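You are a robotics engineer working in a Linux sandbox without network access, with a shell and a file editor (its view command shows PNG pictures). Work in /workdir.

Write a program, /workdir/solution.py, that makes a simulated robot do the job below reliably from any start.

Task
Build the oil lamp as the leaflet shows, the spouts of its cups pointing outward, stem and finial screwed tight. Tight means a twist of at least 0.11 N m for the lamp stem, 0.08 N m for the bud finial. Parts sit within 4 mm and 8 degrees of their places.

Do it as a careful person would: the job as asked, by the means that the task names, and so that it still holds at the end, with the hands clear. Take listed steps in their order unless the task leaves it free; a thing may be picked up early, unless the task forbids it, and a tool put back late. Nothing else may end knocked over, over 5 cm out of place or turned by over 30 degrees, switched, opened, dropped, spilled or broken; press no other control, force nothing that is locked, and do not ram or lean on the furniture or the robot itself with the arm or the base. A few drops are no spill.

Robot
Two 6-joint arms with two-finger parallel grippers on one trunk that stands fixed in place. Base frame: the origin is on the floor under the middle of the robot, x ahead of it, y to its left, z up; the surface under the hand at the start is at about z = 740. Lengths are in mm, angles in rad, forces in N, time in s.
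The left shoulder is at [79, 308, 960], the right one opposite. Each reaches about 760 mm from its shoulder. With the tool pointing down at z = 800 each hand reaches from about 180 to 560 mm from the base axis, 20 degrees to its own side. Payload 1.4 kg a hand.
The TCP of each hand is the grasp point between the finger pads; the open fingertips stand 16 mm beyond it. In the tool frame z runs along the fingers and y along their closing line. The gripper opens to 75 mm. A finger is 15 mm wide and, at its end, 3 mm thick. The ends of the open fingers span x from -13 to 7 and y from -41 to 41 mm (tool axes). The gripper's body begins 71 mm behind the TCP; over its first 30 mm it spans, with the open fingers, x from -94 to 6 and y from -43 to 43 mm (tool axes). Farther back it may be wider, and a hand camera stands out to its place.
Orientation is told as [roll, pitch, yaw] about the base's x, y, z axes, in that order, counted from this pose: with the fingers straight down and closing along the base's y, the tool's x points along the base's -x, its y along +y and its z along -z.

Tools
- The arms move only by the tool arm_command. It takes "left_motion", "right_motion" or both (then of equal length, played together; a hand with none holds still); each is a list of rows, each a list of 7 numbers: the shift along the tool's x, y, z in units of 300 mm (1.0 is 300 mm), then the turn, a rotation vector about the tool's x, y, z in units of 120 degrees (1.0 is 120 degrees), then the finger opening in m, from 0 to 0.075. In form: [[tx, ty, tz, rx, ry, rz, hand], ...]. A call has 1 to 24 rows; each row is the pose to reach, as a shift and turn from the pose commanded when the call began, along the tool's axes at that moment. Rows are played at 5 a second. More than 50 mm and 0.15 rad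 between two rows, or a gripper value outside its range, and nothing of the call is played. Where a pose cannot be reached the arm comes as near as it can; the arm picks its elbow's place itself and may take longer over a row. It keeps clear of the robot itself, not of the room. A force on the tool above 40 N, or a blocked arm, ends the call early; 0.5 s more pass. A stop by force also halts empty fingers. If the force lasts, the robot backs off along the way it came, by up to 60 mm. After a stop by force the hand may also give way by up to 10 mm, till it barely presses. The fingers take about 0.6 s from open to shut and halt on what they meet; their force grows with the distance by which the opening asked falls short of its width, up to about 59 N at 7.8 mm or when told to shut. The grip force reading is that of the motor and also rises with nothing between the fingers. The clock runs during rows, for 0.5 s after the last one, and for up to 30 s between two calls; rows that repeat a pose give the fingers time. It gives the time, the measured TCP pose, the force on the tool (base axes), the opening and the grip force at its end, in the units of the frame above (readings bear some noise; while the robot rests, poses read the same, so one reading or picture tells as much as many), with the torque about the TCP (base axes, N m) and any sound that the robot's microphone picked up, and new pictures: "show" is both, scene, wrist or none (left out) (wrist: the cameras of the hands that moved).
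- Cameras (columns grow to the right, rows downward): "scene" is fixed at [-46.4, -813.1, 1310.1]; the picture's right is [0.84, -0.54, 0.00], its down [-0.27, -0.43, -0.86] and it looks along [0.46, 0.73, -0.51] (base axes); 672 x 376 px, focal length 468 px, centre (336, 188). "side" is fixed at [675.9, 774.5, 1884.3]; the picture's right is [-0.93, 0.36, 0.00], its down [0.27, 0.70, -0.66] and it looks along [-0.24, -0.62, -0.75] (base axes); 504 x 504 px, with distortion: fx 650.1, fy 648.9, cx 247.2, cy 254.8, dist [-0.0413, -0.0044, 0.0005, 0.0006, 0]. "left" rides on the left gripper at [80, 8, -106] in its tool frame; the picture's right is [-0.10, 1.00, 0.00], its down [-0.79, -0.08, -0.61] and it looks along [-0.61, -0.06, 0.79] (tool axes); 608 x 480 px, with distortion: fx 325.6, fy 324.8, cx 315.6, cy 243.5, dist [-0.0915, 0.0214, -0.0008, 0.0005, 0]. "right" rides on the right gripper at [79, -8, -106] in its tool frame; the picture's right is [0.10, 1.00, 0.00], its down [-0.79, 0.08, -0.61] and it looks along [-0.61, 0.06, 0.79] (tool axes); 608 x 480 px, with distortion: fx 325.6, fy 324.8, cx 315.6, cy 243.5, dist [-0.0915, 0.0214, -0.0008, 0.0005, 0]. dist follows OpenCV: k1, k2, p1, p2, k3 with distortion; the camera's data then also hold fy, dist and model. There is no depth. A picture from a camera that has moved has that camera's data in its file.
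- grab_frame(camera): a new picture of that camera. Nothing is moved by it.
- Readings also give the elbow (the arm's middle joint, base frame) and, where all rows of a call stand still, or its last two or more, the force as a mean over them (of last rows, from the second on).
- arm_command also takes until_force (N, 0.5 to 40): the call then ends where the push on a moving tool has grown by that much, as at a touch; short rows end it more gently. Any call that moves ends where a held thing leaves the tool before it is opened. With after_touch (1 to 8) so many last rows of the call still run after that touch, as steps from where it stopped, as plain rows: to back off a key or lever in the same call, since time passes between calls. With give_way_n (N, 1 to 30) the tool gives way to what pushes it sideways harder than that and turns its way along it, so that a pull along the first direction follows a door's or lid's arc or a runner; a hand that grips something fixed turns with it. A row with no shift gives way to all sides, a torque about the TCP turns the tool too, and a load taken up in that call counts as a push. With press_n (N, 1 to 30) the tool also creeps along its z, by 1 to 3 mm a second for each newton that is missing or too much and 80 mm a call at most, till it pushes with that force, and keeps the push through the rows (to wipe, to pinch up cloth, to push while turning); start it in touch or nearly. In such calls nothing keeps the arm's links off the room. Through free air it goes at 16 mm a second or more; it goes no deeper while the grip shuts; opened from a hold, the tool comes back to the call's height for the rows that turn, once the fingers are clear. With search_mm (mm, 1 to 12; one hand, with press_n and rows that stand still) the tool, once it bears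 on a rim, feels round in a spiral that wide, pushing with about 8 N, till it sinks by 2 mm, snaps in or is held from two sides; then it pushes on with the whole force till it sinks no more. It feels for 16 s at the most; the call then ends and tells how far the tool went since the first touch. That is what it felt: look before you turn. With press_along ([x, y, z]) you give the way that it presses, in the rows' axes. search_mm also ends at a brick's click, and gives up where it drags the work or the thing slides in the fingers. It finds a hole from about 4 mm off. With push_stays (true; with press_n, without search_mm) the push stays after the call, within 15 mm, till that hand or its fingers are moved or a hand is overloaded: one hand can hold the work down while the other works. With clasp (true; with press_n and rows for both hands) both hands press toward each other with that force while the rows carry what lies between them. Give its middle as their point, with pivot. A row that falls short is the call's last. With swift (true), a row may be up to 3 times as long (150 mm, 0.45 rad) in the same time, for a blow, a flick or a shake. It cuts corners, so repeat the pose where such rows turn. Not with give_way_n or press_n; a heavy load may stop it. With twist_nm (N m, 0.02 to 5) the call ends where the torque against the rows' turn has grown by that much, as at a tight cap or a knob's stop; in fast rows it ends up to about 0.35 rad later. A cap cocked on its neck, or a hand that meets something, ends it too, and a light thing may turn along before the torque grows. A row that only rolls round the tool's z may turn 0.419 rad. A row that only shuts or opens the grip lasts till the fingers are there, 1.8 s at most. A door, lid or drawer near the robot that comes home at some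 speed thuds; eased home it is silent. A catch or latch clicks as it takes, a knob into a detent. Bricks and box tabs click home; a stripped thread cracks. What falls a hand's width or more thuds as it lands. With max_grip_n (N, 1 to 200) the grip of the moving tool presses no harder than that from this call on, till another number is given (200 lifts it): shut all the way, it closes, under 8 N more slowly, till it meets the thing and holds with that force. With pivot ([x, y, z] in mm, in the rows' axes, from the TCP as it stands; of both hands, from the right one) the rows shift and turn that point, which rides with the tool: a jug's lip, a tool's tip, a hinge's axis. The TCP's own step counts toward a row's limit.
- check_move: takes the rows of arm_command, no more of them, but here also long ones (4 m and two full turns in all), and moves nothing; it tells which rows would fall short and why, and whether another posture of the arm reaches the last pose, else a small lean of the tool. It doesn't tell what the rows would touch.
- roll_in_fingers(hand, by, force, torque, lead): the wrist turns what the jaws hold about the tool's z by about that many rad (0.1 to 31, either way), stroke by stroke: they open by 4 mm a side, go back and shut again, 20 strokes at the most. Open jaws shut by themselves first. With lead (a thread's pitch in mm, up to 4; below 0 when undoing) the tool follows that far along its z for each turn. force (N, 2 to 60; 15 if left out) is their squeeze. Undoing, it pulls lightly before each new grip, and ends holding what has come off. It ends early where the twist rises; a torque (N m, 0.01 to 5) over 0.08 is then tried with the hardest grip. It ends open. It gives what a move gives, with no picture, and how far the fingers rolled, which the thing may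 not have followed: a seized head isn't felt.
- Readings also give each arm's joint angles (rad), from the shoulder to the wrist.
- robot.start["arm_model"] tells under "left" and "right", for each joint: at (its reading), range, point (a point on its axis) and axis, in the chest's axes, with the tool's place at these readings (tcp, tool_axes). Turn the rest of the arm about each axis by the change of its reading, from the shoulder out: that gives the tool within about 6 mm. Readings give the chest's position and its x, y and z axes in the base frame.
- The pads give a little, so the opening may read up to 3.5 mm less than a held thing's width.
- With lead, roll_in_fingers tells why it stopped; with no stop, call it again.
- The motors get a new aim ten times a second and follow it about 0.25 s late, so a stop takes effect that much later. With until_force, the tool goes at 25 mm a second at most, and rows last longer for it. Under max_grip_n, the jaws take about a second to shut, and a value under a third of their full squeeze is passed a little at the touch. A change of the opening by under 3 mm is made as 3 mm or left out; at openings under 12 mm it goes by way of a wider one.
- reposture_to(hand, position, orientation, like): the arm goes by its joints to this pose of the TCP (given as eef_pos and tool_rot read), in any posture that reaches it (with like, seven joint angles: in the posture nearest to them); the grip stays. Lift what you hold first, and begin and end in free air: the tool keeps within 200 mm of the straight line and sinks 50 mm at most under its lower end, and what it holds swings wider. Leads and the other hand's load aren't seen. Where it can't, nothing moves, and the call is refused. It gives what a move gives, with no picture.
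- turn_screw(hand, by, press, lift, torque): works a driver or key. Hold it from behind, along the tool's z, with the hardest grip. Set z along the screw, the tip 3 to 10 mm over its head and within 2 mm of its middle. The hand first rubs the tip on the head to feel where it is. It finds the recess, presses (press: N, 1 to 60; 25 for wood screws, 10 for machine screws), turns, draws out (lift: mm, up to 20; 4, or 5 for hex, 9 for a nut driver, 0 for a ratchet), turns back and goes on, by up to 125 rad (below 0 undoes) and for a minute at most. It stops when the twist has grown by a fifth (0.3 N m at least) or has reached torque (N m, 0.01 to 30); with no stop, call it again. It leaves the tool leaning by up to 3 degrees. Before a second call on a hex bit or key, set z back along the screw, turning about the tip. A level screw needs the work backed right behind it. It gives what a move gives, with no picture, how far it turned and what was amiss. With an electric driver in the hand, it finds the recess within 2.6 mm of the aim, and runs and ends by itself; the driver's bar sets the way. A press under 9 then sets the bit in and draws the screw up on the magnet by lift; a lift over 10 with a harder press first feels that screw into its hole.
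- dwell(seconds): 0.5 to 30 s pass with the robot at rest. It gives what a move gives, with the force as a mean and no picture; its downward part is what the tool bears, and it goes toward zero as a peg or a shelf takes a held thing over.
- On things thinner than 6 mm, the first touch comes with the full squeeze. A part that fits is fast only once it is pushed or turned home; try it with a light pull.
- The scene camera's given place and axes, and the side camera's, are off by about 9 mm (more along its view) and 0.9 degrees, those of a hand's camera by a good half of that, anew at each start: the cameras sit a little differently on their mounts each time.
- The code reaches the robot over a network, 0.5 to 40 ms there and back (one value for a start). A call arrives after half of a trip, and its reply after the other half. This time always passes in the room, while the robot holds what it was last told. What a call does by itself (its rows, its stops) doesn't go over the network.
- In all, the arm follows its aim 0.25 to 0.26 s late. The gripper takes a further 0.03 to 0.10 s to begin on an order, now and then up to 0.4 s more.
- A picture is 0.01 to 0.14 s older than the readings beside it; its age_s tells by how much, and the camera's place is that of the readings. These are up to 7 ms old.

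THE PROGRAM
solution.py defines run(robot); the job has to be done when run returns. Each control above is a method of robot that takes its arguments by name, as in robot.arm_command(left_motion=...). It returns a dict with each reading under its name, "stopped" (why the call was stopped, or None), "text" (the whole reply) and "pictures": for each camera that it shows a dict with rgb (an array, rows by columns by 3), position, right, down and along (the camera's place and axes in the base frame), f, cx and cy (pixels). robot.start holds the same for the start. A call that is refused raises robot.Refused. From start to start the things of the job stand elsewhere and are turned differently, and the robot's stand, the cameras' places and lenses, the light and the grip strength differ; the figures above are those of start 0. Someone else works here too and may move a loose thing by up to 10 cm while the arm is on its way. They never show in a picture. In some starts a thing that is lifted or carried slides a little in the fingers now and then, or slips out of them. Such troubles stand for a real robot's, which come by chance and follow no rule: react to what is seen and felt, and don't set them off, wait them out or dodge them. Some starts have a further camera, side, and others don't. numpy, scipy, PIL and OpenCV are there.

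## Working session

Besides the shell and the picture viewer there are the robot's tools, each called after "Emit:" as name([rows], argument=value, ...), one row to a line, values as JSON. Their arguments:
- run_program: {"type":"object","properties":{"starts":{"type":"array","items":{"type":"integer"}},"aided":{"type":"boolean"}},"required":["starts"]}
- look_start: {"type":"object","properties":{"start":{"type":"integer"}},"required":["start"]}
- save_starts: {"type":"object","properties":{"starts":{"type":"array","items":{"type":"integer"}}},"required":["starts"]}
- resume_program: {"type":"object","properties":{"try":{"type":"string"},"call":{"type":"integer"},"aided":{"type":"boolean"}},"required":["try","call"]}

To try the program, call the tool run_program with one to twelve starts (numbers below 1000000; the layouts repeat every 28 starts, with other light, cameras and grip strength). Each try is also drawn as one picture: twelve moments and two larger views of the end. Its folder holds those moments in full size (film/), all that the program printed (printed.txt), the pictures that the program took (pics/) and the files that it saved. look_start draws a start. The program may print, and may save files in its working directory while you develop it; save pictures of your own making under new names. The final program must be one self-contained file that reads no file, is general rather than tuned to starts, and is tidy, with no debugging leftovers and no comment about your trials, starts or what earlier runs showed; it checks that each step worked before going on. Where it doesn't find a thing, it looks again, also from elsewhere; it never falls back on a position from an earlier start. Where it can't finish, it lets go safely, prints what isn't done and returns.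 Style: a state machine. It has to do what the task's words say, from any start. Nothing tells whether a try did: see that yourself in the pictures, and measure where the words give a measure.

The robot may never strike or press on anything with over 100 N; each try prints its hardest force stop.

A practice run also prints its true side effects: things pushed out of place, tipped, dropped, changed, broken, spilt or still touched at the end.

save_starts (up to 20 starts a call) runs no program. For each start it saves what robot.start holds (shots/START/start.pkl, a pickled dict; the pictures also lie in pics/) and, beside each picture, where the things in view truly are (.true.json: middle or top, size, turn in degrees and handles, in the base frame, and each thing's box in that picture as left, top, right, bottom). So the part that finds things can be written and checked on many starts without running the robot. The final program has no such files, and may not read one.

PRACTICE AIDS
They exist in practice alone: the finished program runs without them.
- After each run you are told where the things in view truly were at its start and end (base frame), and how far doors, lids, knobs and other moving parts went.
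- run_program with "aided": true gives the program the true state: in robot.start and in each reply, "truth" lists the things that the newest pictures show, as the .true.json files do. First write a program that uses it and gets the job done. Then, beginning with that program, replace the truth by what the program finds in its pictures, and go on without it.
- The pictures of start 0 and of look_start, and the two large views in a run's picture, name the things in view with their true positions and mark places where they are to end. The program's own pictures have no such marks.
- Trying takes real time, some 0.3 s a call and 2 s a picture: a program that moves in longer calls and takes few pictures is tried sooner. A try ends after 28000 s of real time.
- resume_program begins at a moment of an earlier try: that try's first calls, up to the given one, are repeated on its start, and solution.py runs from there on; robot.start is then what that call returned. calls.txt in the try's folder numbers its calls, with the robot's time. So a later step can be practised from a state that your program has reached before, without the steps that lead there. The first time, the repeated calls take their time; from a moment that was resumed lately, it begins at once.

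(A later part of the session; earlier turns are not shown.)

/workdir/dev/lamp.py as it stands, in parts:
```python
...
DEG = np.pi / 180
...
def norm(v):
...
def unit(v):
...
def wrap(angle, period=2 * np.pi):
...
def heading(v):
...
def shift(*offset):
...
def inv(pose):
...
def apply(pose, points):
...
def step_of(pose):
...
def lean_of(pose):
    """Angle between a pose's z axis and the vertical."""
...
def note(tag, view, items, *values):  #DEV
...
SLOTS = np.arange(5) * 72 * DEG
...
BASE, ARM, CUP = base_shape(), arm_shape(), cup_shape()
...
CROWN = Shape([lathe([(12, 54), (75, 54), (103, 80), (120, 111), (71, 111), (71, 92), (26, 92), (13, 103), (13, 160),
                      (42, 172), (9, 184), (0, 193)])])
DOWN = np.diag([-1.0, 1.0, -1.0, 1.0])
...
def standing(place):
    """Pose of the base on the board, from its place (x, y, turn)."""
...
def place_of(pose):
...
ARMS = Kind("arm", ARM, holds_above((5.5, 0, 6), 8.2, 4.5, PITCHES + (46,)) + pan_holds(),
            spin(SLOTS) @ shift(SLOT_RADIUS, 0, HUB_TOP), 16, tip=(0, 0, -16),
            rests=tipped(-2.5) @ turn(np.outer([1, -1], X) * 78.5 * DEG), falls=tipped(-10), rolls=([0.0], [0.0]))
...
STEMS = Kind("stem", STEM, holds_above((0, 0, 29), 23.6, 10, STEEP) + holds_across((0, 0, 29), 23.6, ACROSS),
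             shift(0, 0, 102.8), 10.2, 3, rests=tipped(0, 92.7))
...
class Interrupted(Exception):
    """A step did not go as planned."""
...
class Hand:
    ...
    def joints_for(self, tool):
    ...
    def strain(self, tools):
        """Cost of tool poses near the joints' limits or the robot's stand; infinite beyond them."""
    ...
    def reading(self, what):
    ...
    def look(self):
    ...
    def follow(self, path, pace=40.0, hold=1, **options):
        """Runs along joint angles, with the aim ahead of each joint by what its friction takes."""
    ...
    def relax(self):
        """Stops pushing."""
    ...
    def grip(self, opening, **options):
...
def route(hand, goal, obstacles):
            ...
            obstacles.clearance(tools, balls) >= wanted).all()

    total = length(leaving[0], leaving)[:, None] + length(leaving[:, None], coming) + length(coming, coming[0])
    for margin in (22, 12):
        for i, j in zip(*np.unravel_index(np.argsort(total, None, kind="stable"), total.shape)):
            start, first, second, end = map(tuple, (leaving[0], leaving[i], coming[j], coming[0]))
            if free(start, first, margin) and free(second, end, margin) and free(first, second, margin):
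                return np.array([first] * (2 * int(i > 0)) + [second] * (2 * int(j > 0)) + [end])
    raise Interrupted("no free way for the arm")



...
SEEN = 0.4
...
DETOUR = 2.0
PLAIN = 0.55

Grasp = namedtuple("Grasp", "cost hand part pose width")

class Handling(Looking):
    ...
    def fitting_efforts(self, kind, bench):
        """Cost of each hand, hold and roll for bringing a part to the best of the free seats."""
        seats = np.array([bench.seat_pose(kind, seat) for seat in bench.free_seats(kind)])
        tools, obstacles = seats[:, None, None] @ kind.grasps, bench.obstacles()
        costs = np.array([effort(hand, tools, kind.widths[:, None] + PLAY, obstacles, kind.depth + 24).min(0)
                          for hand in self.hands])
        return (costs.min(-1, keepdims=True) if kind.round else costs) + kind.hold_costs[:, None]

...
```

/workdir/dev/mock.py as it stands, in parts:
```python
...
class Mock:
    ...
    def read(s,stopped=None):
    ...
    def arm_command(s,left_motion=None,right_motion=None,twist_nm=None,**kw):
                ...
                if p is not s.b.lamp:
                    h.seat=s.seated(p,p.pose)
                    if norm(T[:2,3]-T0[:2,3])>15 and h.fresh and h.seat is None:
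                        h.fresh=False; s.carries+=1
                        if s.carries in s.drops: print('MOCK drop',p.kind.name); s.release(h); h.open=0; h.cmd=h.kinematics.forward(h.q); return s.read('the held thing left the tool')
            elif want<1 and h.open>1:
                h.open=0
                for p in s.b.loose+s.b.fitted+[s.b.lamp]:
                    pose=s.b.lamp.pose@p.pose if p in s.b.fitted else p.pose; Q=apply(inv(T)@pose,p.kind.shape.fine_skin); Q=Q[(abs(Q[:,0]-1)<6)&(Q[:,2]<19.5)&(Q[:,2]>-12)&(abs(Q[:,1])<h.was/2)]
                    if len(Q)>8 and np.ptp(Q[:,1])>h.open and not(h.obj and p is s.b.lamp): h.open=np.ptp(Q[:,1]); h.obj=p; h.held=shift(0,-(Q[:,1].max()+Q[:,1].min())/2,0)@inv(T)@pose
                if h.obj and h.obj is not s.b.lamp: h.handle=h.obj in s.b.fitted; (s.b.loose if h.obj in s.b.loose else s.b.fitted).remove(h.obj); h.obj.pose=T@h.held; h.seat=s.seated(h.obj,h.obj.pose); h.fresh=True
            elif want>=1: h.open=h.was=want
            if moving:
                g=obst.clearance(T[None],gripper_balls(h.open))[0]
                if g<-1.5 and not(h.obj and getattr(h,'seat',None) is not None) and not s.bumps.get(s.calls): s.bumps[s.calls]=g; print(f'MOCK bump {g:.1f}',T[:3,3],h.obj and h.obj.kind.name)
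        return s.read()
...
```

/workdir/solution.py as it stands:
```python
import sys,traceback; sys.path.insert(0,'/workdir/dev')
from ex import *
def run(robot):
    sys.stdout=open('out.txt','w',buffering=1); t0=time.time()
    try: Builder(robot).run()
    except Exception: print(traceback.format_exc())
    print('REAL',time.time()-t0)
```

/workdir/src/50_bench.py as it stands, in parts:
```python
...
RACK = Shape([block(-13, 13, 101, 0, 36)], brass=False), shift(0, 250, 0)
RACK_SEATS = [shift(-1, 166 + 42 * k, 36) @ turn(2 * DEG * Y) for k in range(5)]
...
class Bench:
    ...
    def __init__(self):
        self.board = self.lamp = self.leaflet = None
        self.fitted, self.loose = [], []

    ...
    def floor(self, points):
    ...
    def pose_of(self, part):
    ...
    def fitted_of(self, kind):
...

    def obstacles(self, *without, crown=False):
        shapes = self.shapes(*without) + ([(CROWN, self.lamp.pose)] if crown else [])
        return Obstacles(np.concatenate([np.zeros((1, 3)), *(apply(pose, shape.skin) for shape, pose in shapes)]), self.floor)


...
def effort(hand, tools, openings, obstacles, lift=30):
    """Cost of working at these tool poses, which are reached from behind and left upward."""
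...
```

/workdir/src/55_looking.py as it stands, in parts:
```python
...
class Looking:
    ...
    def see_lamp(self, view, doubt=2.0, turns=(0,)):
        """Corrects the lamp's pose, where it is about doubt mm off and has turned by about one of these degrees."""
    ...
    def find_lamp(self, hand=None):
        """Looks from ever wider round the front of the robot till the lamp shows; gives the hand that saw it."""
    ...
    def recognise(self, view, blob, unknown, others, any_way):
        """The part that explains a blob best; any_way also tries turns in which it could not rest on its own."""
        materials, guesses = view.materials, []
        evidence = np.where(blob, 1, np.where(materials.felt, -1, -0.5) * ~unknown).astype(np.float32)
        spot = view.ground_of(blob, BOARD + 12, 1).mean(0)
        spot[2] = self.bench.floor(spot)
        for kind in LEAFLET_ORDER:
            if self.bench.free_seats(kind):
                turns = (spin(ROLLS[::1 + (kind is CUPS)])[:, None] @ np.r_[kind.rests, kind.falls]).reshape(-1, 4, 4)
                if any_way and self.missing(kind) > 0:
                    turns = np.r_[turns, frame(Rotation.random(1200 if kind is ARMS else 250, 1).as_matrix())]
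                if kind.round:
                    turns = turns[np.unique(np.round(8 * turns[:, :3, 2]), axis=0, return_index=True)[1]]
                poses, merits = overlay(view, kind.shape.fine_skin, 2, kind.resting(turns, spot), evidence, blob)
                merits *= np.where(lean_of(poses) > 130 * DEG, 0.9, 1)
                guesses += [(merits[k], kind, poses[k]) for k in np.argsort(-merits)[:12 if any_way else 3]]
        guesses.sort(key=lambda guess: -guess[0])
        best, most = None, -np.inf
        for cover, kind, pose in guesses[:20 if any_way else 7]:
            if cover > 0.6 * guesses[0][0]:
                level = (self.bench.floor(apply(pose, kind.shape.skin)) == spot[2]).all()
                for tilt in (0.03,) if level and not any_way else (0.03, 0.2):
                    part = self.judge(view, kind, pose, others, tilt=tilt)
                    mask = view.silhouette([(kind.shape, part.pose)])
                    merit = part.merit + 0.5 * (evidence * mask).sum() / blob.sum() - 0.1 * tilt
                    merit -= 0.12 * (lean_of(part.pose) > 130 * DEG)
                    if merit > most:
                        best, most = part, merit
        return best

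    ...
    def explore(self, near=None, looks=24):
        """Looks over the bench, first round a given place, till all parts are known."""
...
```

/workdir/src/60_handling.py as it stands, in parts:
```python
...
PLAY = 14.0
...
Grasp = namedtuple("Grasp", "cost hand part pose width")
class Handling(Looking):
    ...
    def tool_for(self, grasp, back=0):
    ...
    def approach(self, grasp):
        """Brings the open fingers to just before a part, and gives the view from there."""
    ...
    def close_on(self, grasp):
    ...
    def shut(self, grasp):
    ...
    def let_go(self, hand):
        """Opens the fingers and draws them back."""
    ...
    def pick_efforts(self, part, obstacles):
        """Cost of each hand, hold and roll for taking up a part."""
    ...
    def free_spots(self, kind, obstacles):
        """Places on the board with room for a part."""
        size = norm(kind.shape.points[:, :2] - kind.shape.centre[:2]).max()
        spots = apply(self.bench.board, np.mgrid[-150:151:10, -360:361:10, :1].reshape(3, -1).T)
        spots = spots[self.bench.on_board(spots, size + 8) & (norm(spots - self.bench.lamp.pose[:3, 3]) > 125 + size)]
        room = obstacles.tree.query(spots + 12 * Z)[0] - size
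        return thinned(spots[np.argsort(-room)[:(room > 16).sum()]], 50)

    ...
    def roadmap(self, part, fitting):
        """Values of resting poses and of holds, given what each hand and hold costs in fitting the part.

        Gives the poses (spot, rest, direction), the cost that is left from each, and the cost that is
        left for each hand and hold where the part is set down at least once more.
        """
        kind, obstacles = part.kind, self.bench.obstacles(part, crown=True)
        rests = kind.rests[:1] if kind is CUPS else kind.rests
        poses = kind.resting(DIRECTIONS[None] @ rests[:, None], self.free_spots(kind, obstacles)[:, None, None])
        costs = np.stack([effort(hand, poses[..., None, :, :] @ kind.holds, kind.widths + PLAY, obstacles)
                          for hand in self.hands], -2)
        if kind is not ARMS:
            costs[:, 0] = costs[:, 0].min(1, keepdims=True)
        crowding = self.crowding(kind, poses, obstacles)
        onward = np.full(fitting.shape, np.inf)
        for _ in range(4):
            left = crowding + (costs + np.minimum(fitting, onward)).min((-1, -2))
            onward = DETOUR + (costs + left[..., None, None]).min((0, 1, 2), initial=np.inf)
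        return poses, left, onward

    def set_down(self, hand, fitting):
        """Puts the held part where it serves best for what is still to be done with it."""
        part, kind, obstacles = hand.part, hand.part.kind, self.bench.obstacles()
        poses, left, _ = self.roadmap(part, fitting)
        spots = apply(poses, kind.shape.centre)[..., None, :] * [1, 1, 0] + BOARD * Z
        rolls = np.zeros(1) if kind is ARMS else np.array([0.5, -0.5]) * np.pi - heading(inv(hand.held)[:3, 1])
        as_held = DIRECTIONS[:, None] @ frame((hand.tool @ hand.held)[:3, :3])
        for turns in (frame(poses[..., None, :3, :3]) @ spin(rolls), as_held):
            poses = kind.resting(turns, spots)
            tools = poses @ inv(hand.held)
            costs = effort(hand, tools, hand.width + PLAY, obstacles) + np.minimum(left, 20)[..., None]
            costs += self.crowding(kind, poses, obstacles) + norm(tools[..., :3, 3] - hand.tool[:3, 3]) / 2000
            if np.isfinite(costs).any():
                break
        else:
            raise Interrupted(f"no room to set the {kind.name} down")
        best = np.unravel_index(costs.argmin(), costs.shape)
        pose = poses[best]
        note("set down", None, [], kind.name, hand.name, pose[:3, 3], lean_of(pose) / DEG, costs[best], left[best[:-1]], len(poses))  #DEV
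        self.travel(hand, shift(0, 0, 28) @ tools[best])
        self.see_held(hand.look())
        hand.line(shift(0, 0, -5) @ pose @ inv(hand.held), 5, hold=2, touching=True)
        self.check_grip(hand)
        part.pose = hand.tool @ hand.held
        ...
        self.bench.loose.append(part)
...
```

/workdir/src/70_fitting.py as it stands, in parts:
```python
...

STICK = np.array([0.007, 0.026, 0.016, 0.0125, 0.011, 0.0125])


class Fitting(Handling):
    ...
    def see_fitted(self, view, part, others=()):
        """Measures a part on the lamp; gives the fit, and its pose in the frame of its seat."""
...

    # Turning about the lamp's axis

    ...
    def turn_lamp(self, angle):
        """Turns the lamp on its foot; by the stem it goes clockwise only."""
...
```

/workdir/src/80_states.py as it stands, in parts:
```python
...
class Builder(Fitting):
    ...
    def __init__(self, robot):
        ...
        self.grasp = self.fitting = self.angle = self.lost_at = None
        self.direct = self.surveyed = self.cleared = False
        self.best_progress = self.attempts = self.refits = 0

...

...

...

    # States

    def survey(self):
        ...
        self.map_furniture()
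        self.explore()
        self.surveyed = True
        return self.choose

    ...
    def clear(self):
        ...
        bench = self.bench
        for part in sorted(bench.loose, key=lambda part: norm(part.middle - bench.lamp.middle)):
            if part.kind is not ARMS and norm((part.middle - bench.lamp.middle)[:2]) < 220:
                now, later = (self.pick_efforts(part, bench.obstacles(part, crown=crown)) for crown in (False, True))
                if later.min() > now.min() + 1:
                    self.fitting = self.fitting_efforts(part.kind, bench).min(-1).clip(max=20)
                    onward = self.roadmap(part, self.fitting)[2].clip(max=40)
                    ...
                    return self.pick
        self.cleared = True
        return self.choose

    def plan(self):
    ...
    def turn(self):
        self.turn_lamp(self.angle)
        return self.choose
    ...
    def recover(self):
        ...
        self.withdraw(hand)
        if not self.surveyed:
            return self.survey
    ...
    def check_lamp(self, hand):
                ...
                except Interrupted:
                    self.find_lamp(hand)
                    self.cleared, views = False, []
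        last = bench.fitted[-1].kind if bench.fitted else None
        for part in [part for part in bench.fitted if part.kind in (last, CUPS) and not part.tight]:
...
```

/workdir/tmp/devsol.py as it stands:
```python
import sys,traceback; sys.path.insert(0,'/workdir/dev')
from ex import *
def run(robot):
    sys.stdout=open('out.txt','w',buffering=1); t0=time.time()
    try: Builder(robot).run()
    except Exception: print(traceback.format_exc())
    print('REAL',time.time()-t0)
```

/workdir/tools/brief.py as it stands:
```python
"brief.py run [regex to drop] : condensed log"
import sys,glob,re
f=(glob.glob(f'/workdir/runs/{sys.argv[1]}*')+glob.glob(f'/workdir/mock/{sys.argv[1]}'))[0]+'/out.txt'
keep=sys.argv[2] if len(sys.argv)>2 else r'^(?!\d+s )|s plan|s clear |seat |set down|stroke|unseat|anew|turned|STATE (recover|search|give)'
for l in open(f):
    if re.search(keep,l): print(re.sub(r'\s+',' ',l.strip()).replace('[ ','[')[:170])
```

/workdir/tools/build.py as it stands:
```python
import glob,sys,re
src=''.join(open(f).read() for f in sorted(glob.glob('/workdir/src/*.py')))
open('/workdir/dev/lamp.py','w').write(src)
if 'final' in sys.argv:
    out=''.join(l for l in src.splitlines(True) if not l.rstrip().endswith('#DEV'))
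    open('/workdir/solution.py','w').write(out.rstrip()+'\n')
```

```bash
cd /workdir; grep -n "collar" mock/m_start27/out.txt | head -8 | cut -c1-160; python tools/brief.py m_start5 | tail -n +3 | head -50 | cut -c1-120
```

```text
30:26s part#20 collar 0.84 [238.02 288.55 746.17] 178.55 0.35 1813.47
239:81s plan collar [238.02 288.55 746.17] left True 0.00 inf inf 0.00
240:plan: no hand can take the collar as it lies
256:87s part#132 collar 0.85 [237.91 288.53 746.38] 178.32 0.87 1790.63
260:90s plan collar [237.91 288.53 746.38] left True 0.00 inf inf 0.00
261:plan: no hand can take the collar as it lies
277:96s part#146 collar 0.85 [237.9  288.52 746.36] 178.40 1.35 1790.63
281:98s plan collar [237.9  288.52 746.36] left True 0.00 inf inf 0.00
39s clear stem [464.06 -236.38 760.62] 0.00 7.37 3.52
41s set down stem right [434.41 -226.35 762.58] 92.70 1.56 1.54 54
42s plan arm [552.37 65.85 779.67] right True 0.00 2.62 0.00 0.51
43s seat arm right 0 0.16 0.00 37.84
47s plan arm [553.21 149.32 778.81] left True 0.00 3.95 0.08 0.51
48s seat arm left 4 0.33 0.00 45.90
52s plan arm [552.98 107.34 779. ] left True 18.00 4.87 0.14 0.51
52s stroke arm right 4.10 19.79 18.00 18.00
53s turned 24.00 [0, 0, 0] [0, 0, 0]
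54s plan arm [552.98 107.34 779. ] left True 0.00 3.95 0.14 2.50
55s seat arm left 3 0.37 0.00 45.99
MOCK bump -1.7 [529.15 -111.11 838.76] arm
61s plan arm [553.19 191.1 778.85] left True 72.00 5.63 0.19 2.50
61s stroke arm right 4.08 19.75 72.00 72.00
62s turned 78.00 [0, 0, 0] [0, 0, 0]
65s plan arm [553.31 233.77 778.84] left True 0.00 4.45 0.19 1.89
66s seat arm left 2 0.39 0.00 46.01
mount: no free way for the arm
67s STATE recover
71s unseated#97 0.25 [0.93 -0.31 0.86][0.36 -0.31 0.13]
recover: the arm does not sit in its place
71s STATE recover
73s seat arm left 2 0.39 0.00 46.07
mount: no free way for the arm
74s STATE recover
76s seat arm left 2 0.39 0.00 46.10
76s set down arm left [585.35 26.56 783.57] 19.54 5.39 3.75 10
81s anew#112 arm 0.63 [619.12 49.46 755.68] 78.35
81s STATE search
not found: arm
96s plan arm [553.19 191.1 778.85] left True 0.00 4.47 0.23 1.88
97s seat arm left 2 0.35 0.00 46.07
mount: no free way for the arm
98s STATE recover
100s seat arm left 2 0.35 0.00 46.10
mount: no free way for the arm
101s STATE recover
102s seat arm left 2 0.35 0.00 46.12
102s set down arm left [586.03 146.55 783.55] 19.51 4.25 2.57 9
108s anew#184 arm 0.65 [618.14 168.68 756.57] 78.50
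108s plan arm [618.14 168.68 756.57] left True 0.00 2.75 0.25 1.87
109s seat arm left 0 0.54 0.00 38.90
113s unseated#202 0.36 [0.08 -0.39 0.34][0.45 -1.54 0.08]
mount: the arm does not sit in its place
113s STATE recover
117s plan arm [619.12 49.46 755.68] left True 0.00 3.42 0.92 1.88
117s seat arm left 0 0.54 0.00 38.72
121s unseated#222 0.35 [0.01 -0.32 0.14][0.35 -1.55 0.02]
mount: the arm does not sit in its place
121s STATE give_up
```

```bash
cd /workdir; python - <<'E'
def sub(p,*pairs):
    s=open(p).read()
    for a,b in pairs:
        assert a in s,(p,a); s=s.replace(a,b)
    open(p,'w').write(s)
sub('src/50_bench.py',
("self.board = self.lamp = self.leaflet = None","self.board = self.lamp = self.leaflet = self.site = None"),
('''    def obstacles(self, *without, crown=False):
        shapes = self.shapes(*without) + ([(CROWN, self.lamp.pose)] if crown else [])
''','''    def reserved(self):
        """Shapes that fill the lamp's way to its site, and the room that it will take there."""
        way = np.linspace(self.site, self.lamp.pose[:3, 3], int(norm(self.site - self.lamp.pose[:3, 3]) / 35) + 1, endpoint=False)
        return [(CROWN, shift(self.site))] + [(BASE, shift(spot)) for spot in way]

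    def obstacles(self, *without, later=False):
        shapes = self.shapes(*without) + (self.reserved() if later else [])
'''))
sub('src/60_handling.py',
("(norm(spots - self.bench.lamp.pose[:3, 3]) > 125 + size)","(norm(spots - self.bench.site) > 125 + size)"),
("crown=True","later=True"),
("self.bench.obstacles()\n        poses, left, _","self.bench.obstacles(later=True)\n        poses, left, _"))
sub('src/55_looking.py',
('''                if kind.round:
                    turns = turns[np.unique''','''                elif not any_way:
                    turns = turns[lean_of(turns) < 130 * DEG]
                if kind.round:
                    turns = turns[np.unique'''),
('''                    merit -= 0.12 * (lean_of(part.pose) > 130 * DEG)
''','''                    points = apply(part.pose, kind.shape.skin)
                    afloat = abs((points[:, 2] - self.bench.floor(points)).min())
                    merit -= 0.12 * (lean_of(part.pose) > 130 * DEG) + 0.012 * max(afloat - 3, 0)
'''))
s=open('src/70_fitting.py').read()
a=s.index('    # Turning about the lamp')
s=s[:a]+'''    # Moving the lamp, and screwing

    def lamp_moves(self, angle, offset=np.zeros(3)):
        """Small displacements that add up to a turn about the lamp's axis and a shift."""
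        parts = np.linspace(0, 1, int(max(abs(angle) / 0.1, norm(offset) / 12)) + 2)[:, None]
        return shift(parts * offset) @ turn(parts * angle * Z, self.bench.lamp.pose[:3, 3])

    def best_stroke(self, handles, moves):
        """The grasp on one of these parts that follows the moves best, and which part of them it can follow."""
        bench, choices = self.bench, []
        for part in handles:
            tools = moves[:, None, None] @ bench.pose_of(part) @ part.kind.grasps
            obstacles, openings = bench.obstacles(part), part.kind.widths[:, None] + PLAY
            for hand in self.hands:
                reach = np.cumprod(hand.strain(tools) < 0.4, 0)[1:].mean(0)
                costs = effort(hand, tools[0], openings, obstacles) + (lean_of(tools[0] @ DOWN) / (25 * DEG)) ** 2
                costs += np.where(reach > 0, 3 / np.maximum(reach, 0.01), np.inf) + 0.3 * (hand in self.away)
                best = np.unravel_index(costs.argmin(), costs.shape)
                choices.append((Grasp(costs[best], hand, part, part.kind.grasps[best], part.kind.widths[best[0]]), reach[best]))
        grasp, reach = min(choices, key=lambda choice: choice[0].cost)
        note("stroke", None, [], grasp.part.kind.name, grasp.hand.name, grasp.cost, lean_of(self.tool_for(grasp) @ DOWN) / DEG, reach)  #DEV
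        if not np.isfinite(grasp.cost):
            raise Interrupted(f"no hand can turn the {grasp.part.kind.name}")
        self.see_lamp(self.approach(grasp), 5)
        self.close_on(grasp)
        return grasp, reach

    def sweep(self, hand, tools):
        joints, room = hand.joints_for(tools[1:])
        if room.min() < -0.005:
            raise Interrupted("out of reach")
        hand.follow(joints)

    def move_lamp(self, angle):
        """Turns the lamp on its foot and draws it toward its site. By the stem it turns clockwise only."""
        bench = self.bench
        handles = (bench.fitted_of(STEMS) or bench.fitted_of(ARMS)).values()
        offset = (bench.site - bench.lamp.pose[:3, 3]) * [1, 1, 0]
        offset = unit(offset) * (min(norm(offset), 15) if handles else norm(offset) + 10)
        angle += np.sign(angle) * 6 * DEG
        grasp, reach = self.best_stroke(handles or [bench.lamp], self.lamp_moves(angle, offset))
        hand, before, tool = grasp.hand, bench.lamp.pose, grasp.hand.tool
        try:
            self.sweep(hand, self.lamp_moves(reach * angle, reach * offset) @ self.tool_for(grasp))
            note("swept", None, [], hand.reading("moment"), hand.reading("contact_force"))  #DEV
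            hand.relax()
        finally:
            bench.lamp.pose = standing(place_of(hand.tool @ inv(tool) @ before))
        self.let_go(hand)
        self.see_lamp(hand.look(), 5, (0, -12, 12))
        note("turned", None, [], reach * angle / DEG, reach * offset, heading((inv(before) @ bench.lamp.pose)[:3, 0]) / DEG, bench.lamp.pose[:3, 3] - before[:3, 3])  #DEV

    def screw(self, part):
        """Turns a seated part clockwise, stroke by stroke, till the whole lamp turns along on the felt."""
        grasp, reach = self.best_stroke([part], self.lamp_moves(-STROKE))
        hand, bench = grasp.hand, self.bench
        start = shift(-bench.pose_of(part)[:3, 3]) @ self.tool_for(grasp)

        def stroke(height):
            return self.lamp_moves(-reach * STROKE) @ shift(bench.pose_of(part)[:3, 3] + height * Z) @ start

        for _ in range(int((part.kind.thread + 4) * 2 * np.pi / (reach * STROKE))):
            before = bench.lamp.pose
            self.sweep(hand, stroke(-2))
            moment, force = hand.reading("moment"), hand.reading("contact_force")  #DEV
            extra = {k: v for k, v in hand.reply.items() if not k.startswith(("left", "right", "chest")) and k not in ("text", "pictures", "truth", "stopped", "time")}  #DEV
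            hand.relax()
            hand.grip(grasp.width + 2 * PLAY)
            view = hand.look()
            self.see_lamp(view, 5, range(-36, 36, 12))
            height = self.see_fitted(view, part)[1][2, 3]
            note("screwed", None, [], height, step_of(inv(before) @ bench.lamp.pose), moment, force, extra)  #DEV
            if abs(wrap(heading((inv(before) @ bench.lamp.pose)[:3, 0]), SLOTS[1])) > 10 * DEG:
                return self.let_go(hand)
            self.sweep(hand, stroke(1)[::-1])
            self.shut(grasp)
        raise Interrupted(f"the {part.kind.name} does not get tight")
'''
s=s.replace("0.011, 0.0125])\n","0.011, 0.0125])\nSTROKE = 170 * DEG\n")
open('src/70_fitting.py','w').write(s)
sub('src/80_states.py',
('''        self.explore()
        self.surveyed = True
''','''        self.explore()
        self.choose_site()
'''),
("self.direct = self.surveyed = self.cleared = False","self.direct = self.cleared = False"),
("if not self.surveyed:","if self.bench.site is None:"),
('''    # States
''','''    def choose_site(self):
        """Chooses where to build: where the lamp stands, unless a place nearby is much easier to reach."""
        bench = self.bench
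        here = standing(place_of(bench.lamp.pose))[:3, 3]
        spots = apply(bench.board, np.mgrid[-90:91:10, -300:61:10, :1].reshape(3, -1).T)
        spots = np.r_[[here], spots[norm(spots - (bench.board @ RACK_SEATS[0])[:3, 3]) > 150]]
        near, far = np.sort([norm((spots - hand.shoulder)[:, :2]) for hand in self.hands], 0)
        racker = min(self.hands, key=lambda hand: norm((bench.board @ RACK[1])[:3, 3] - hand.shoulder))
        costs = (np.maximum(norm((spots - racker.shoulder)[:, :2]) - 390, 0) / 100) ** 2 + (np.maximum(near - 400, 0) / 100) ** 2
        costs += (np.clip(far - 430, 0, 150) / 150) ** 2 + (np.maximum(330 - spots[:, 0], 0) / 30) ** 2
        costs += norm(spots - here) / 200 + 0.6 * (norm(spots - here) > 0)
        costs += sum(0.4 * (norm((spots - part.middle)[:, :2]) < 135) for part in bench.loose if part.kind is not ARMS)
        bench.site = spots[costs.argmin() if not bench.fitted else 0]
        note("site", None, [], here, bench.site, costs[0], costs.min())  #DEV

    # States
'''),
('''        for part in sorted(bench.loose, key=lambda part: norm(part.middle - bench.lamp.middle)):
            if part.kind is not ARMS and norm((part.middle - bench.lamp.middle)[:2]) < 220:
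                now, later = (self.pick_efforts(part, bench.obstacles(part, crown=crown)) for crown in (False, True))
                if later.min() > now.min() + 1:
''','''        for part in sorted(bench.loose, key=lambda part: norm(part.middle - bench.site)):
            if part.kind is not ARMS and norm(part.middle - bench.site) < 240:
                now, later = (self.pick_efforts(part, bench.obstacles(part, later=later)) for later in (False, True))
                if later.min() > now.min() + 1:
'''),
('''        self.cleared = True
        return self.choose
''','''        self.cleared, self.angle = True, 0
        return self.turn if norm(bench.site - bench.lamp.pose[:3, 3]) > 30 else self.choose
'''),
("self.turn_lamp(self.angle)","self.move_lamp(self.angle)"),
('''                    self.find_lamp(hand)
''','''                    self.find_lamp(hand)
                    self.choose_site()
'''))
E
python tools/build.py; (timeout 570 python dev/mock.py 27 & timeout 570 python dev/mock.py 5; wait); python tools/brief.py m_start27 | tail -n +19 | head -50| cut -c1-120;  python tools/brief.py m_start5 | head -70| cut -c1-120
```

```text
27 131s calls 250 pics 128 rows 1637 fitted 5 bumps 0 0 
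5 189s calls 244 pics 172 rows 2053 fitted 4 bumps 0 0 
69s stroke arm left 3.24 5.29 1.00
72s turned -78.00 [0.33 0.74 0. ] -77.98 [0.15 0.72 0.05]
72s plan arm [403.43 384.85 778.55] left True 0.00 0.90 0.03 0.44
73s seat arm left 2 0.83 0.00 4.88
77s plan collar [238.93 288.87 757.57] left True 0.00 0.01 0.00 0.00
pick: the fingers missed the collar
78s STATE recover
85s plan collar [239.43 288.97 757.34] left True 0.00 0.01 0.00 0.00
pick: the fingers missed the collar
85s STATE recover
92s plan collar [239.41 288.99 757.32] left True 0.00 0.01 0.00 0.00
pick: the fingers missed the collar
92s STATE recover
97s plan collar [239.38 288.99 757.38] left True 0.00 0.00 0.00 0.00
pick: the fingers missed the collar
97s STATE recover
103s plan collar [239.26 289.08 757.31] left True 0.00 0.01 0.00 0.00
pick: the fingers missed the collar
104s STATE recover
110s plan collar [239.2 289.1 757.34] left True 0.00 0.01 0.00 0.00
pick: the fingers missed the collar
111s STATE recover
118s plan collar [239.05 289.17 757.36] left True 0.00 0.01 0.00 0.00
pick: the fingers missed the collar
119s STATE recover
126s plan collar [238.99 289.23 757.3 ] left True 0.00 0.01 0.00 0.00
pick: the fingers missed the collar
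126s STATE recover
132s plan collar [238.97 289.21 757.33] left True 0.00 0.00 0.00 0.00
pick: the fingers missed the collar
133s STATE give_up
Not done: 1 x collar not fitted; 1 x stem not fitted; 5 x cup not fitted; 1 x dish not fitted; 1 x finial not fitted
REAL 130.99222898483276
36s stroke base right 3.04 0.00 1.00
39s turned 0.00 [-108.29 53.58 0. ] -0.05 [-108.03 53.29 0.15]
39s plan arm [552.37 65.85 779.67] left True 0.00 0.70 0.00 0.24
40s seat arm left 4 0.30 0.00 14.79
43s plan arm [553.21 149.32 778.81] left True 0.00 0.74 0.08 0.24
43s seat arm left 3 0.35 0.00 14.90
mount: no free way for the arm
44s STATE recover
46s seat arm left 3 0.34 0.00 14.90
mount: no free way for the arm
47s STATE recover
49s seat arm left 3 0.34 0.00 14.91
49s set down arm left [569.15 32.12 768. ] 12.17 22.17 inf 10
55s anew#64 arm 0.58 [606.71 17.44 756.88] 78.58
55s plan arm [553.19 191.1 778.85] left True 0.00 0.75 0.14 0.24
56s seat arm left 0 0.93 0.00 4.96
59s plan arm [552.98 107.34 779. ] left True 0.00 0.80 0.14 0.24
60s seat arm left 3 0.32 0.00 14.96
mount: no free way for the arm
60s STATE recover
63s seat arm left 3 0.31 0.00 14.99
mount: no free way for the arm
64s STATE recover
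67s seat arm left 3 0.32 0.00 14.98
68s set down arm left [577.52 121.69 768.06] 12.01 3.84 2.96 10
73s anew#94 arm 0.61 [617.47 128.17 756.67] 78.51
73s plan arm [553.31 233.77 778.84] left True 0.00 0.84 0.19 0.24
74s seat arm left 3 0.33 0.00 14.96
mount: no free way for the arm
75s STATE recover
78s seat arm left 3 0.33 0.00 14.96
mount: no free way for the arm
78s STATE recover
81s seat arm left 3 0.33 0.00 14.96
81s set down arm left [566.2 183.03 768.05] 12.11 3.95 3.03 9
86s anew#112 arm 0.65 [597.21 208.29 756.93] 78.41
87s plan arm [597.21 208.29 756.93] left True 0.00 2.92 0.05 0.24
88s seat arm left 1 0.42 0.00 31.43
91s unseated#125 0.31 [-0.06 -0. 0.2 ][-0.27 -1.47 0.02]
mount: the arm does not sit in its place
91s STATE recover
96s plan arm [617.47 128.17 756.67] left True 0.00 3.17 0.67 0.24
97s seat arm left 2 0.02 0.00 45.96
102s plan arm [606.71 17.44 756.88] left True 0.00 inf inf 0.24
plan: no hand can take the arm as it lies
102s STATE recover
106s STATE search
not found: arm
139s plan arm [606.93 17.18 756.82] left True 0.00 inf inf 0.24
plan: no hand can take the arm as it lies
139s STATE recover
143s STATE search
not found: arm
181s plan arm [606.59 17.08 757.03] left True 0.00 inf inf 0.24
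plan: no hand can take the arm as it lies
181s STATE recover
184s STATE search
not found: arm
226s STATE give_up
Not done: 2 x arm not fitted; 1 x collar not fitted; 1 x stem not fitted; 5 x cup not fitted; 1 x dish not fitted; 1 x f
REAL 188.98577189445496
```

```bash
cd /workdir; cat > tools/sub.py <<'E'
def sub(p,*pairs):
    p=p if '/' in p else __import__('glob').glob(f'/workdir/src/{p}*')[0]
    s=open(p).read()
    for a,b in pairs:
        assert a in s,(p,a); s=s.replace(a,b)
    open(p,'w').write(s)
E
export PYTHONPATH=tools; python - <<'E'
from sub import sub
sub('dev/mock.py',("(Q[:,2]<19.5)","(Q[:,2]<17)"))
sub('60',("obstacles, kind.depth + 24).min(0)","obstacles, HEADROOM).min(0)"),("PLAIN = 0.55\n","PLAIN = 0.55\nHEADROOM = 65.0\n"))
sub('70',("obstacles, kind.depth + 24)","obstacles, HEADROOM - 8)"))
sub('50',('''    raise Interrupted("no free way''','''    __import__("pickle").dump((hand.name, hand.errors, ends, balls, obstacles.tree.data), open("noway.pkl", "wb"))  #DEV
    raise Interrupted("no free way'''))
E
python tools/build.py; (timeout 570 python dev/mock.py 27 & timeout 570 python dev/mock.py 5; wait); python tools/brief.py m_start27 | tail -n +23 | head -50| cut -c1-120;  python tools/brief.py m_start5 | head -60| cut -c1-120
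```

```text
77s plan collar [238.93 288.87 757.57] left True 0.00 0.01 0.00 0.00
pick: the fingers missed the collar
78s STATE recover
85s plan collar [239.43 288.97 757.34] left True 0.00 0.01 0.00 0.00
pick: the fingers missed the collar
85s STATE recover
92s plan collar [239.41 288.99 757.32] left True 0.00 0.01 0.00 0.00
pick: the fingers missed the collar
92s STATE recover
97s plan collar [239.38 288.99 757.38] left True 0.00 0.00 0.00 0.00
pick: the fingers missed the collar
97s STATE recover
103s plan collar [239.26 289.08 757.31] left True 0.00 0.01 0.00 0.00
pick: the fingers missed the collar
104s STATE recover
110s plan collar [239.2 289.1 757.34] left True 0.00 0.01 0.00 0.00
pick: the fingers missed the collar
111s STATE recover
118s plan collar [239.05 289.17 757.36] left True 0.00 0.01 0.00 0.00
pick: the fingers missed the collar
119s STATE recover
126s plan collar [238.99 289.23 757.3 ] left True 0.00 0.01 0.00 0.00
pick: the fingers missed the collar
126s STATE recover
132s plan collar [238.97 289.21 757.33] left True 0.00 0.00 0.00 0.00
pick: the fingers missed the collar
133s STATE give_up
Not done: 1 x collar not fitted; 1 x stem not fitted; 5 x cup not fitted; 1 x dish not fitted; 1 x finial not fitted
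REAL 130.99222898483276
36s stroke base right 3.04 0.00 1.00
39s turned 0.00 [-108.29 53.58 0. ] -0.05 [-108.03 53.29 0.15]
39s plan arm [552.37 65.85 779.67] left True 0.00 0.70 0.00 0.24
40s seat arm left 4 0.30 0.00 14.79
43s plan arm [553.21 149.32 778.81] left True 0.00 0.74 0.08 0.24
43s seat arm left 3 0.35 0.00 14.90
mount: no free way for the arm
44s STATE recover
46s seat arm left 3 0.34 0.00 14.90
mount: no free way for the arm
47s STATE recover
49s seat arm left 3 0.34 0.00 14.91
49s set down arm left [569.15 32.12 768. ] 12.17 22.17 inf 10
55s anew#64 arm 0.58 [606.71 17.44 756.88] 78.58
55s plan arm [553.19 191.1 778.85] left True 0.00 0.75 0.14 0.24
56s seat arm left 0 0.93 0.00 4.96
59s plan arm [552.98 107.34 779. ] left True 0.00 0.80 0.14 0.24
60s seat arm left 3 0.32 0.00 14.96
mount: no free way for the arm
60s STATE recover
63s seat arm left 3 0.31 0.00 14.99
mount: no free way for the arm
64s STATE recover
67s seat arm left 3 0.32 0.00 14.98
68s set down arm left [577.52 121.69 768.06] 12.01 3.84 2.96 10
73s anew#94 arm 0.61 [617.47 128.17 756.67] 78.51
73s plan arm [553.31 233.77 778.84] left True 0.00 0.84 0.19 0.24
74s seat arm left 3 0.33 0.00 14.96
mount: no free way for the arm
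75s STATE recover
78s seat arm left 3 0.33 0.00 14.96
mount: no free way for the arm
78s STATE recover
81s seat arm left 3 0.33 0.00 14.96
81s set down arm left [566.2 183.03 768.05] 12.11 3.95 3.03 9
86s anew#112 arm 0.65 [597.21 208.29 756.93] 78.41
87s plan arm [597.21 208.29 756.93] left True 0.00 2.92 0.05 0.24
88s seat arm left 1 0.42 0.00 31.43
91s unseated#125 0.31 [-0.06 -0. 0.2 ][-0.27 -1.47 0.02]
mount: the arm does not sit in its place
91s STATE recover
96s plan arm [617.47 128.17 756.67] left True 0.00 3.17 0.67 0.24
97s seat arm left 2 0.02 0.00 45.96
102s plan arm [606.71 17.44 756.88] left True 0.00 inf inf 0.24
plan: no hand can take the arm as it lies
102s STATE recover
106s STATE search
not found: arm
139s plan arm [606.93 17.18 756.82] left True 0.00 inf inf 0.24
plan: no hand can take the arm as it lies
139s STATE recover
143s STATE search
not found: arm
181s plan arm [606.59 17.08 757.03] left True 0.00 inf inf 0.24
plan: no hand can take the arm as it lies
181s STATE recover
184s STATE search
not found: arm
226s STATE give_up
Not done: 2 x arm not fitted; 1 x collar not fitted; 1 x stem not fitted; 5 x cup not fitted; 1 x dish not fitted; 1 x fTraceback (most recent call last):
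  File "/workdir/dev/mock.py", line 2, in <module>
    from ex import *
  File "/workdir/dev/ex.py", line 2, in <module>
    from dv import *
  File "/workdir/dev/dv.py", line 3, in <module>
    from lamp import *
  File "/workdir/dev/lamp.py", line 12, in <module>
    import cv2
ModuleNotFoundError: No module named 'cv2'
Traceback (most recent call last):
  File "/workdir/dev/mock.py", line 2, in <module>
    from ex import *
  File "/workdir/dev/ex.py", line 2, in <module>
    from dv import *
  File "/workdir/dev/dv.py", line 3, in <module>
    from lamp import *
  File "/workdir/dev/lamp.py", line 12, in <module>
    import cv2
ModuleNotFoundError: No module named 'cv2'
```

```bash
cd /workdir; mv tools/sub.py ./sub.py; (timeout 570 python dev/mock.py 27 & timeout 570 python dev/mock.py 5; wait); python tools/brief.py m_start27 | tail -n +23 | head -32| cut -c1-110;  python tools/brief.py m_start5 | head -16| cut -c1-110
```

```text
27 231s calls 294 pics 202 rows 2803 fitted 6 bumps 0 0 
5 281s calls 409 pics 264 rows 3474 fitted 12 bumps 0 0 
77s plan collar [238.93 288.87 757.57] left True 0.00 0.01 0.00 0.00
77s seat collar left 0 0.01 165.00 0.01
81s unseated#132 0.38 [0. 0.01 0.1 ][-0.19 -0.11 -1.51]
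mount: the collar does not sit in its place
81s STATE recover
86s STATE search
not found: collar
107s STATE search
not found: collar
135s STATE search
not found: collar
170s STATE search
not found: collar
215s STATE give_up
Not done: 1 x collar not fitted; 1 x stem not fitted; 5 x cup not fitted; 1 x dish not fitted; 1 x finial not 
REAL 230.59835386276245
36s stroke base right 3.04 0.00 1.00
38s turned 0.00 [-108.29 53.58 0. ] -0.04 [-108.03 53.29 0.15]
38s plan arm [552.37 65.85 779.67] left True 0.00 0.82 0.00 0.24
39s seat arm left 4 0.11 0.00 19.83
42s plan arm [553.21 149.32 778.81] left True 0.00 0.90 0.08 0.24
43s seat arm left 3 0.27 0.00 20.04
46s plan arm [553.19 191.1 778.85] left True 0.00 1.45 0.14 0.24
47s seat arm left 2 1.81 0.00 5.01
50s plan arm [552.98 107.34 779. ] right True 18.00 1.97 0.14 0.24
50s stroke arm right 3.58 5.07 1.00
54s turned 24.00 [8.67 -3.9 0. ] 23.99 [8.57 -3.69 0.12]
55s plan arm [553.31 233.77 778.84] left True -72.00 2.33 0.14 0.33
55s stroke arm right 3.28 5.12 1.00
58s turned -78.00 [0.21 -0.43 0. ] -78.09 [0.86 -1.37 0.02]
58s plan arm [552.98 107.34 779. ] left True 0.00 1.15 0.14 0.30
59s seat arm left 0 0.26 0.00 19.85
```

```bash
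cd /workdir; python - <<'E'
from sub import sub
sub('70',("if found.score < SEEN or norm(local","if found.score < FAINT or norm(local"),("        if found.score > SEEN:\n            part.pose = inv","        if found.score > FAINT:\n            part.pose = inv"),("STROKE = 170","FAINT = 0.27\nSTROKE = 170"))
sub('80',("default=1) < 0.3:","default=1) < FAINT:"))
E
python tools/build.py; python tools/brief.py m_start5 | tail -n 14| cut -c1-110
```

```text
152s STATE recover
158s plan cup [657.54 -259.13 762.48] right True 0.00 1.57 0.00 0.00
159s seat cup right 0 0.05 0.00 30.02
164s STATE search
not found: cup
184s STATE search
not found: cup
213s STATE search
not found: cup
253s STATE search
not found: cup
304s STATE give_up
Not done: 3 x cup not fitted; 1 x dish not fitted; 1 x finial not fitted
REAL 280.62197518348694
```

Emit:
run_program(starts=[27,5], aided=true)

```text
start 27: the program ran to its end; ended at 2116 s after 1723 calls; force stops 0; side effects: none; picture: runs/033_start27/film.png
truly, at the start (base frame, mm): lamp arm middle [404.0, 384.0, 780.0], turned 0.0 degrees; oil cup middle [328.0, -64.0, 762.0], turned 114.0 degrees; lamp arm middle [404.0, 342.0, 780.0], turned 0.0 degrees; oil cup middle [386.0, -342.0, 753.0], turned 20.0 degrees; lamp arm middle [404.0, 300.0, 780.0], turned 0.0 degrees; oil cup middle [240.0, -226.0, 762.0], turned -63.0 degrees; lamp arm middle [404.0, 258.0, 780.0], turned 0.0 degrees; oil cup middle [501.0, 88.0, 762.0], turned 64.0 degrees; lamp arm middle [404.0, 216.0, 780.0], turned 0.0 degrees; oil cup middle [246.0, -39.0, 762.0], turned -84.0 degrees; locking collar middle [239.0, 289.0, 757.0], turned 126.0 degrees; top dish middle [434.0, -201.0, 761.0], turned -169.0 degrees; lamp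 stem middle [236.0, 43.0, 761.0], turned 129.0 degrees; bud finial middle [416.0, -38.0, 760.0], turned -150.0 degrees; oil lamp base middle [375.0, 50.0, 805.0], turned -90.0 degrees; red felt board middle [365.0, 50.0, 762.0], turned -90.0 degrees
truly, at the end (base frame, mm): lamp arm middle [410.0, -212.0, 821.0], turned 86.0 degrees; oil cup middle [71.0, 200.0, 59.0], turned -151.0 degrees; lamp arm middle [367.0, -316.0, 821.0], turned -130.0 degrees; oil cup middle [412.0, -174.0, 844.0], turned 86.0 degrees; lamp arm middle [436.0, -321.0, 821.0], turned -58.0 degrees; oil cup middle [593.0, -408.0, 754.0], turned -139.0 degrees; lamp arm middle [351.0, -248.0, 821.0], turned 158.0 degrees; oil cup middle [314.0, -230.0, 848.0], turned 160.0 degrees; lamp arm middle [463.0, -257.0, 821.0], turned 14.0 degrees; oil cup middle [343.0, -345.0, 844.0], turned -130.0 degrees; locking collar middle [405.0, -271.0, 844.0], turned 27.0 degrees; top dish middle [405.0, -271.0, 921.0], turned 71.0 degrees; lamp stem middle [405.0, -271.0, 897.0], turned -137.0 degrees; bud finial middle [328.0, -74.0, 770.0], turned 59.0 degrees; red pill case middle [280.0, 675.0, 749.0], turned 90.0 degrees; brass paperweight middle [370.0, 675.0, 748.0], turned 100.0 degrees
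truly, parts that move: brown mailer right inner wall turns from 90 (shut) to 0 (open) degrees: 0 at the start, 0 to 0 on the way, 0 at the end

start 5: the program ran to its end; ended at 450 s after 351 calls; force stops 0; side effects: none; picture: runs/033_start5/film.png
truly, at the start (base frame, mm): lamp arm middle [554.0, 234.0, 780.0], turned 0.0 degrees; oil cup middle [468.0, -495.0, 753.0], turned 175.0 degrees; lamp arm middle [554.0, 192.0, 780.0], turned 0.0 degrees; oil cup middle [658.0, -259.0, 762.0], turned 45.0 degrees; lamp arm middle [554.0, 150.0, 780.0], turned 0.0 degrees; oil cup middle [542.0, -437.0, 762.0], turned -168.0 degrees; lamp arm middle [554.0, 108.0, 780.0], turned 0.0 degrees; oil cup middle [559.0, -208.0, 762.0], turned 131.0 degrees; lamp arm middle [554.0, 66.0, 780.0], turned 0.0 degrees; oil cup middle [557.0, -295.0, 762.0], turned 124.0 degrees; locking collar middle [435.0, 197.0, 757.0], turned 163.0 degrees; top dish middle [661.0, -88.0, 761.0], turned -168.0 degrees; lamp stem middle [464.0, -236.0, 760.0], turned 47.0 degrees; bud finial middle [386.0, -483.0, 753.0], turned -29.0 degrees; red pill case middle [430.0, 525.0, 749.0], turned 90.0 degrees; brass paperweight middle [520.0, 525.0, 748.0], turned 100.0 degrees
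truly, at the end (base frame, mm): lamp arm middle [490.0, -72.0, 821.0], turned -22.0 degrees; oil cup middle [468.0, -495.0, 753.0], turned 175.0 degrees; lamp arm middle [554.0, 192.0, 780.0], turned 0.0 degrees; oil cup middle [658.0, -259.0, 762.0], turned 45.0 degrees; lamp arm middle [613.0, 40.0, 767.0], turned -22.0 degrees; oil cup middle [542.0, -437.0, 762.0], turned -168.0 degrees; lamp arm middle [554.0, 108.0, 780.0], turned 0.0 degrees; oil cup middle [559.0, -208.0, 762.0], turned 131.0 degrees; lamp arm middle [473.0, -4.0, 821.0], turned 50.0 degrees; oil cup middle [557.0, -295.0, 762.0], turned 124.0 degrees; locking collar middle [435.0, 197.0, 757.0], turned 163.0 degrees; top dish middle [661.0, -88.0, 761.0], turned -168.0 degrees; lamp stem middle [464.0, -236.0, 760.0], turned 47.0 degrees; bud finial middle [385.0, -484.0, 752.0], turned -40.0 degrees; red pill case middle [430.0, 525.0, 749.0], turned 90.0 degrees; brown mailer right front ear middle [396.0, 675.0, 741.0], turned to -0.0 degrees (shut 90.0, open 0.0)
truly, parts that move: brown mailer right front ear turns from 90 (shut) to 0 (open) degrees: -0 at the start, -0 to -0 on the way, -0 at the end
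```

```bash
cd /workdir; python tools/brief.py 033_start5 '^(?!\d+s )|s plan|s clear |seat |set down|unseat|anew|turned|site|STATE (search|give)' | cut -c1-130 | head -60
```

```text
19s site [522.35 -109.96 749. ] [422.97 -59.32 749. ] 7.60 3.03
20s turned 0.00 [-108.28 55.18 0. ] -0.61 [-95.76 42.3 1.26]
20s plan arm [556.95 226.31 779.17] left True 0.00 1.20 0.00 0.27
20s seat arm left 4 0.06 0.00 26.09
21s plan arm [552.68 55.51 779.6 ] left True 0.00 1.35 0.05 0.28
22s seat arm left 0 0.15 0.00 24.62
26s plan arm [553.72 97.43 779.37] right True 54.00 2.47 0.12 0.26
27s turned 60.00 [-3.82 8.81 -0. ] 50.95 [4.94 11.27 2.17]
27s plan arm [554.66 139.11 779.22] left True 0.00 1.37 0.12 0.25
27s seat arm left 3 0.26 0.00 25.16
mount: no free way for the arm
28s seat arm left 3 0.25 0.00 25.58
mount: no free way for the arm
30s seat arm left 3 0.26 0.00 25.59
30s set down arm left [577.91 43.3 767.55] 15.71 21.58 inf 12
32s anew#128 arm 0.53 [612.96 24.98 766.31] 9.62
32s plan arm [612.96 24.98 766.31] left True 0.00 1.26 0.02 0.25
pick: stopped in row 7 (left hand): the held thing left the tool; the commanded pose is now the measured one
the arm has fallen
33s STATE search
34s plan arm [607.19 29.17 764.75] left True 0.00 1.24 0.00 0.25
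34s seat arm left 3 0.60 0.00 25.61
mount: no free way for the arm
35s seat arm left 3 0.60 0.00 25.77
mount: no free way for the arm
37s seat arm left 3 0.61 0.00 25.77
37s set down arm left [577.8 43.03 767.55] 15.37 21.59 inf 12
39s anew#159 arm 0.53 [609.61 25.83 767.57] 8.88
39s plan arm [609.61 25.83 767.57] left True 0.00 1.24 0.00 0.25
39s seat arm left 3 0.24 0.00 25.64
mount: no free way for the arm
41s seat arm left 3 0.23 0.00 25.65
mount: no free way for the arm
42s seat arm left 3 0.24 0.00 25.66
42s set down arm left [577.96 43.41 767.46] 15.72 21.56 inf 12
45s anew#177 arm 0.53 [613.03 27.37 765.82] 9.81
45s plan arm [613.03 27.37 765.82] left True 0.00 1.24 0.00 0.25
45s seat arm left 3 0.65 0.00 25.46
mount: no free way for the arm
46s seat arm left 3 0.65 0.00 25.43
mount: no free way for the arm
48s seat arm left 3 0.66 0.00 25.42
48s set down arm left [577.81 43.05 767.35] 15.70 21.63 inf 12
50s anew#195 arm 0.54 [613.74 27.97 766.58] 9.47
50s STATE give_up
Not done: 3 x arm not fitted; 1 x collar not fitted; 1 x stem not fitted; 5 x cup not fitted; 1 x dish not fitted; 1 x finial not 
REAL 261.2855362892151
```

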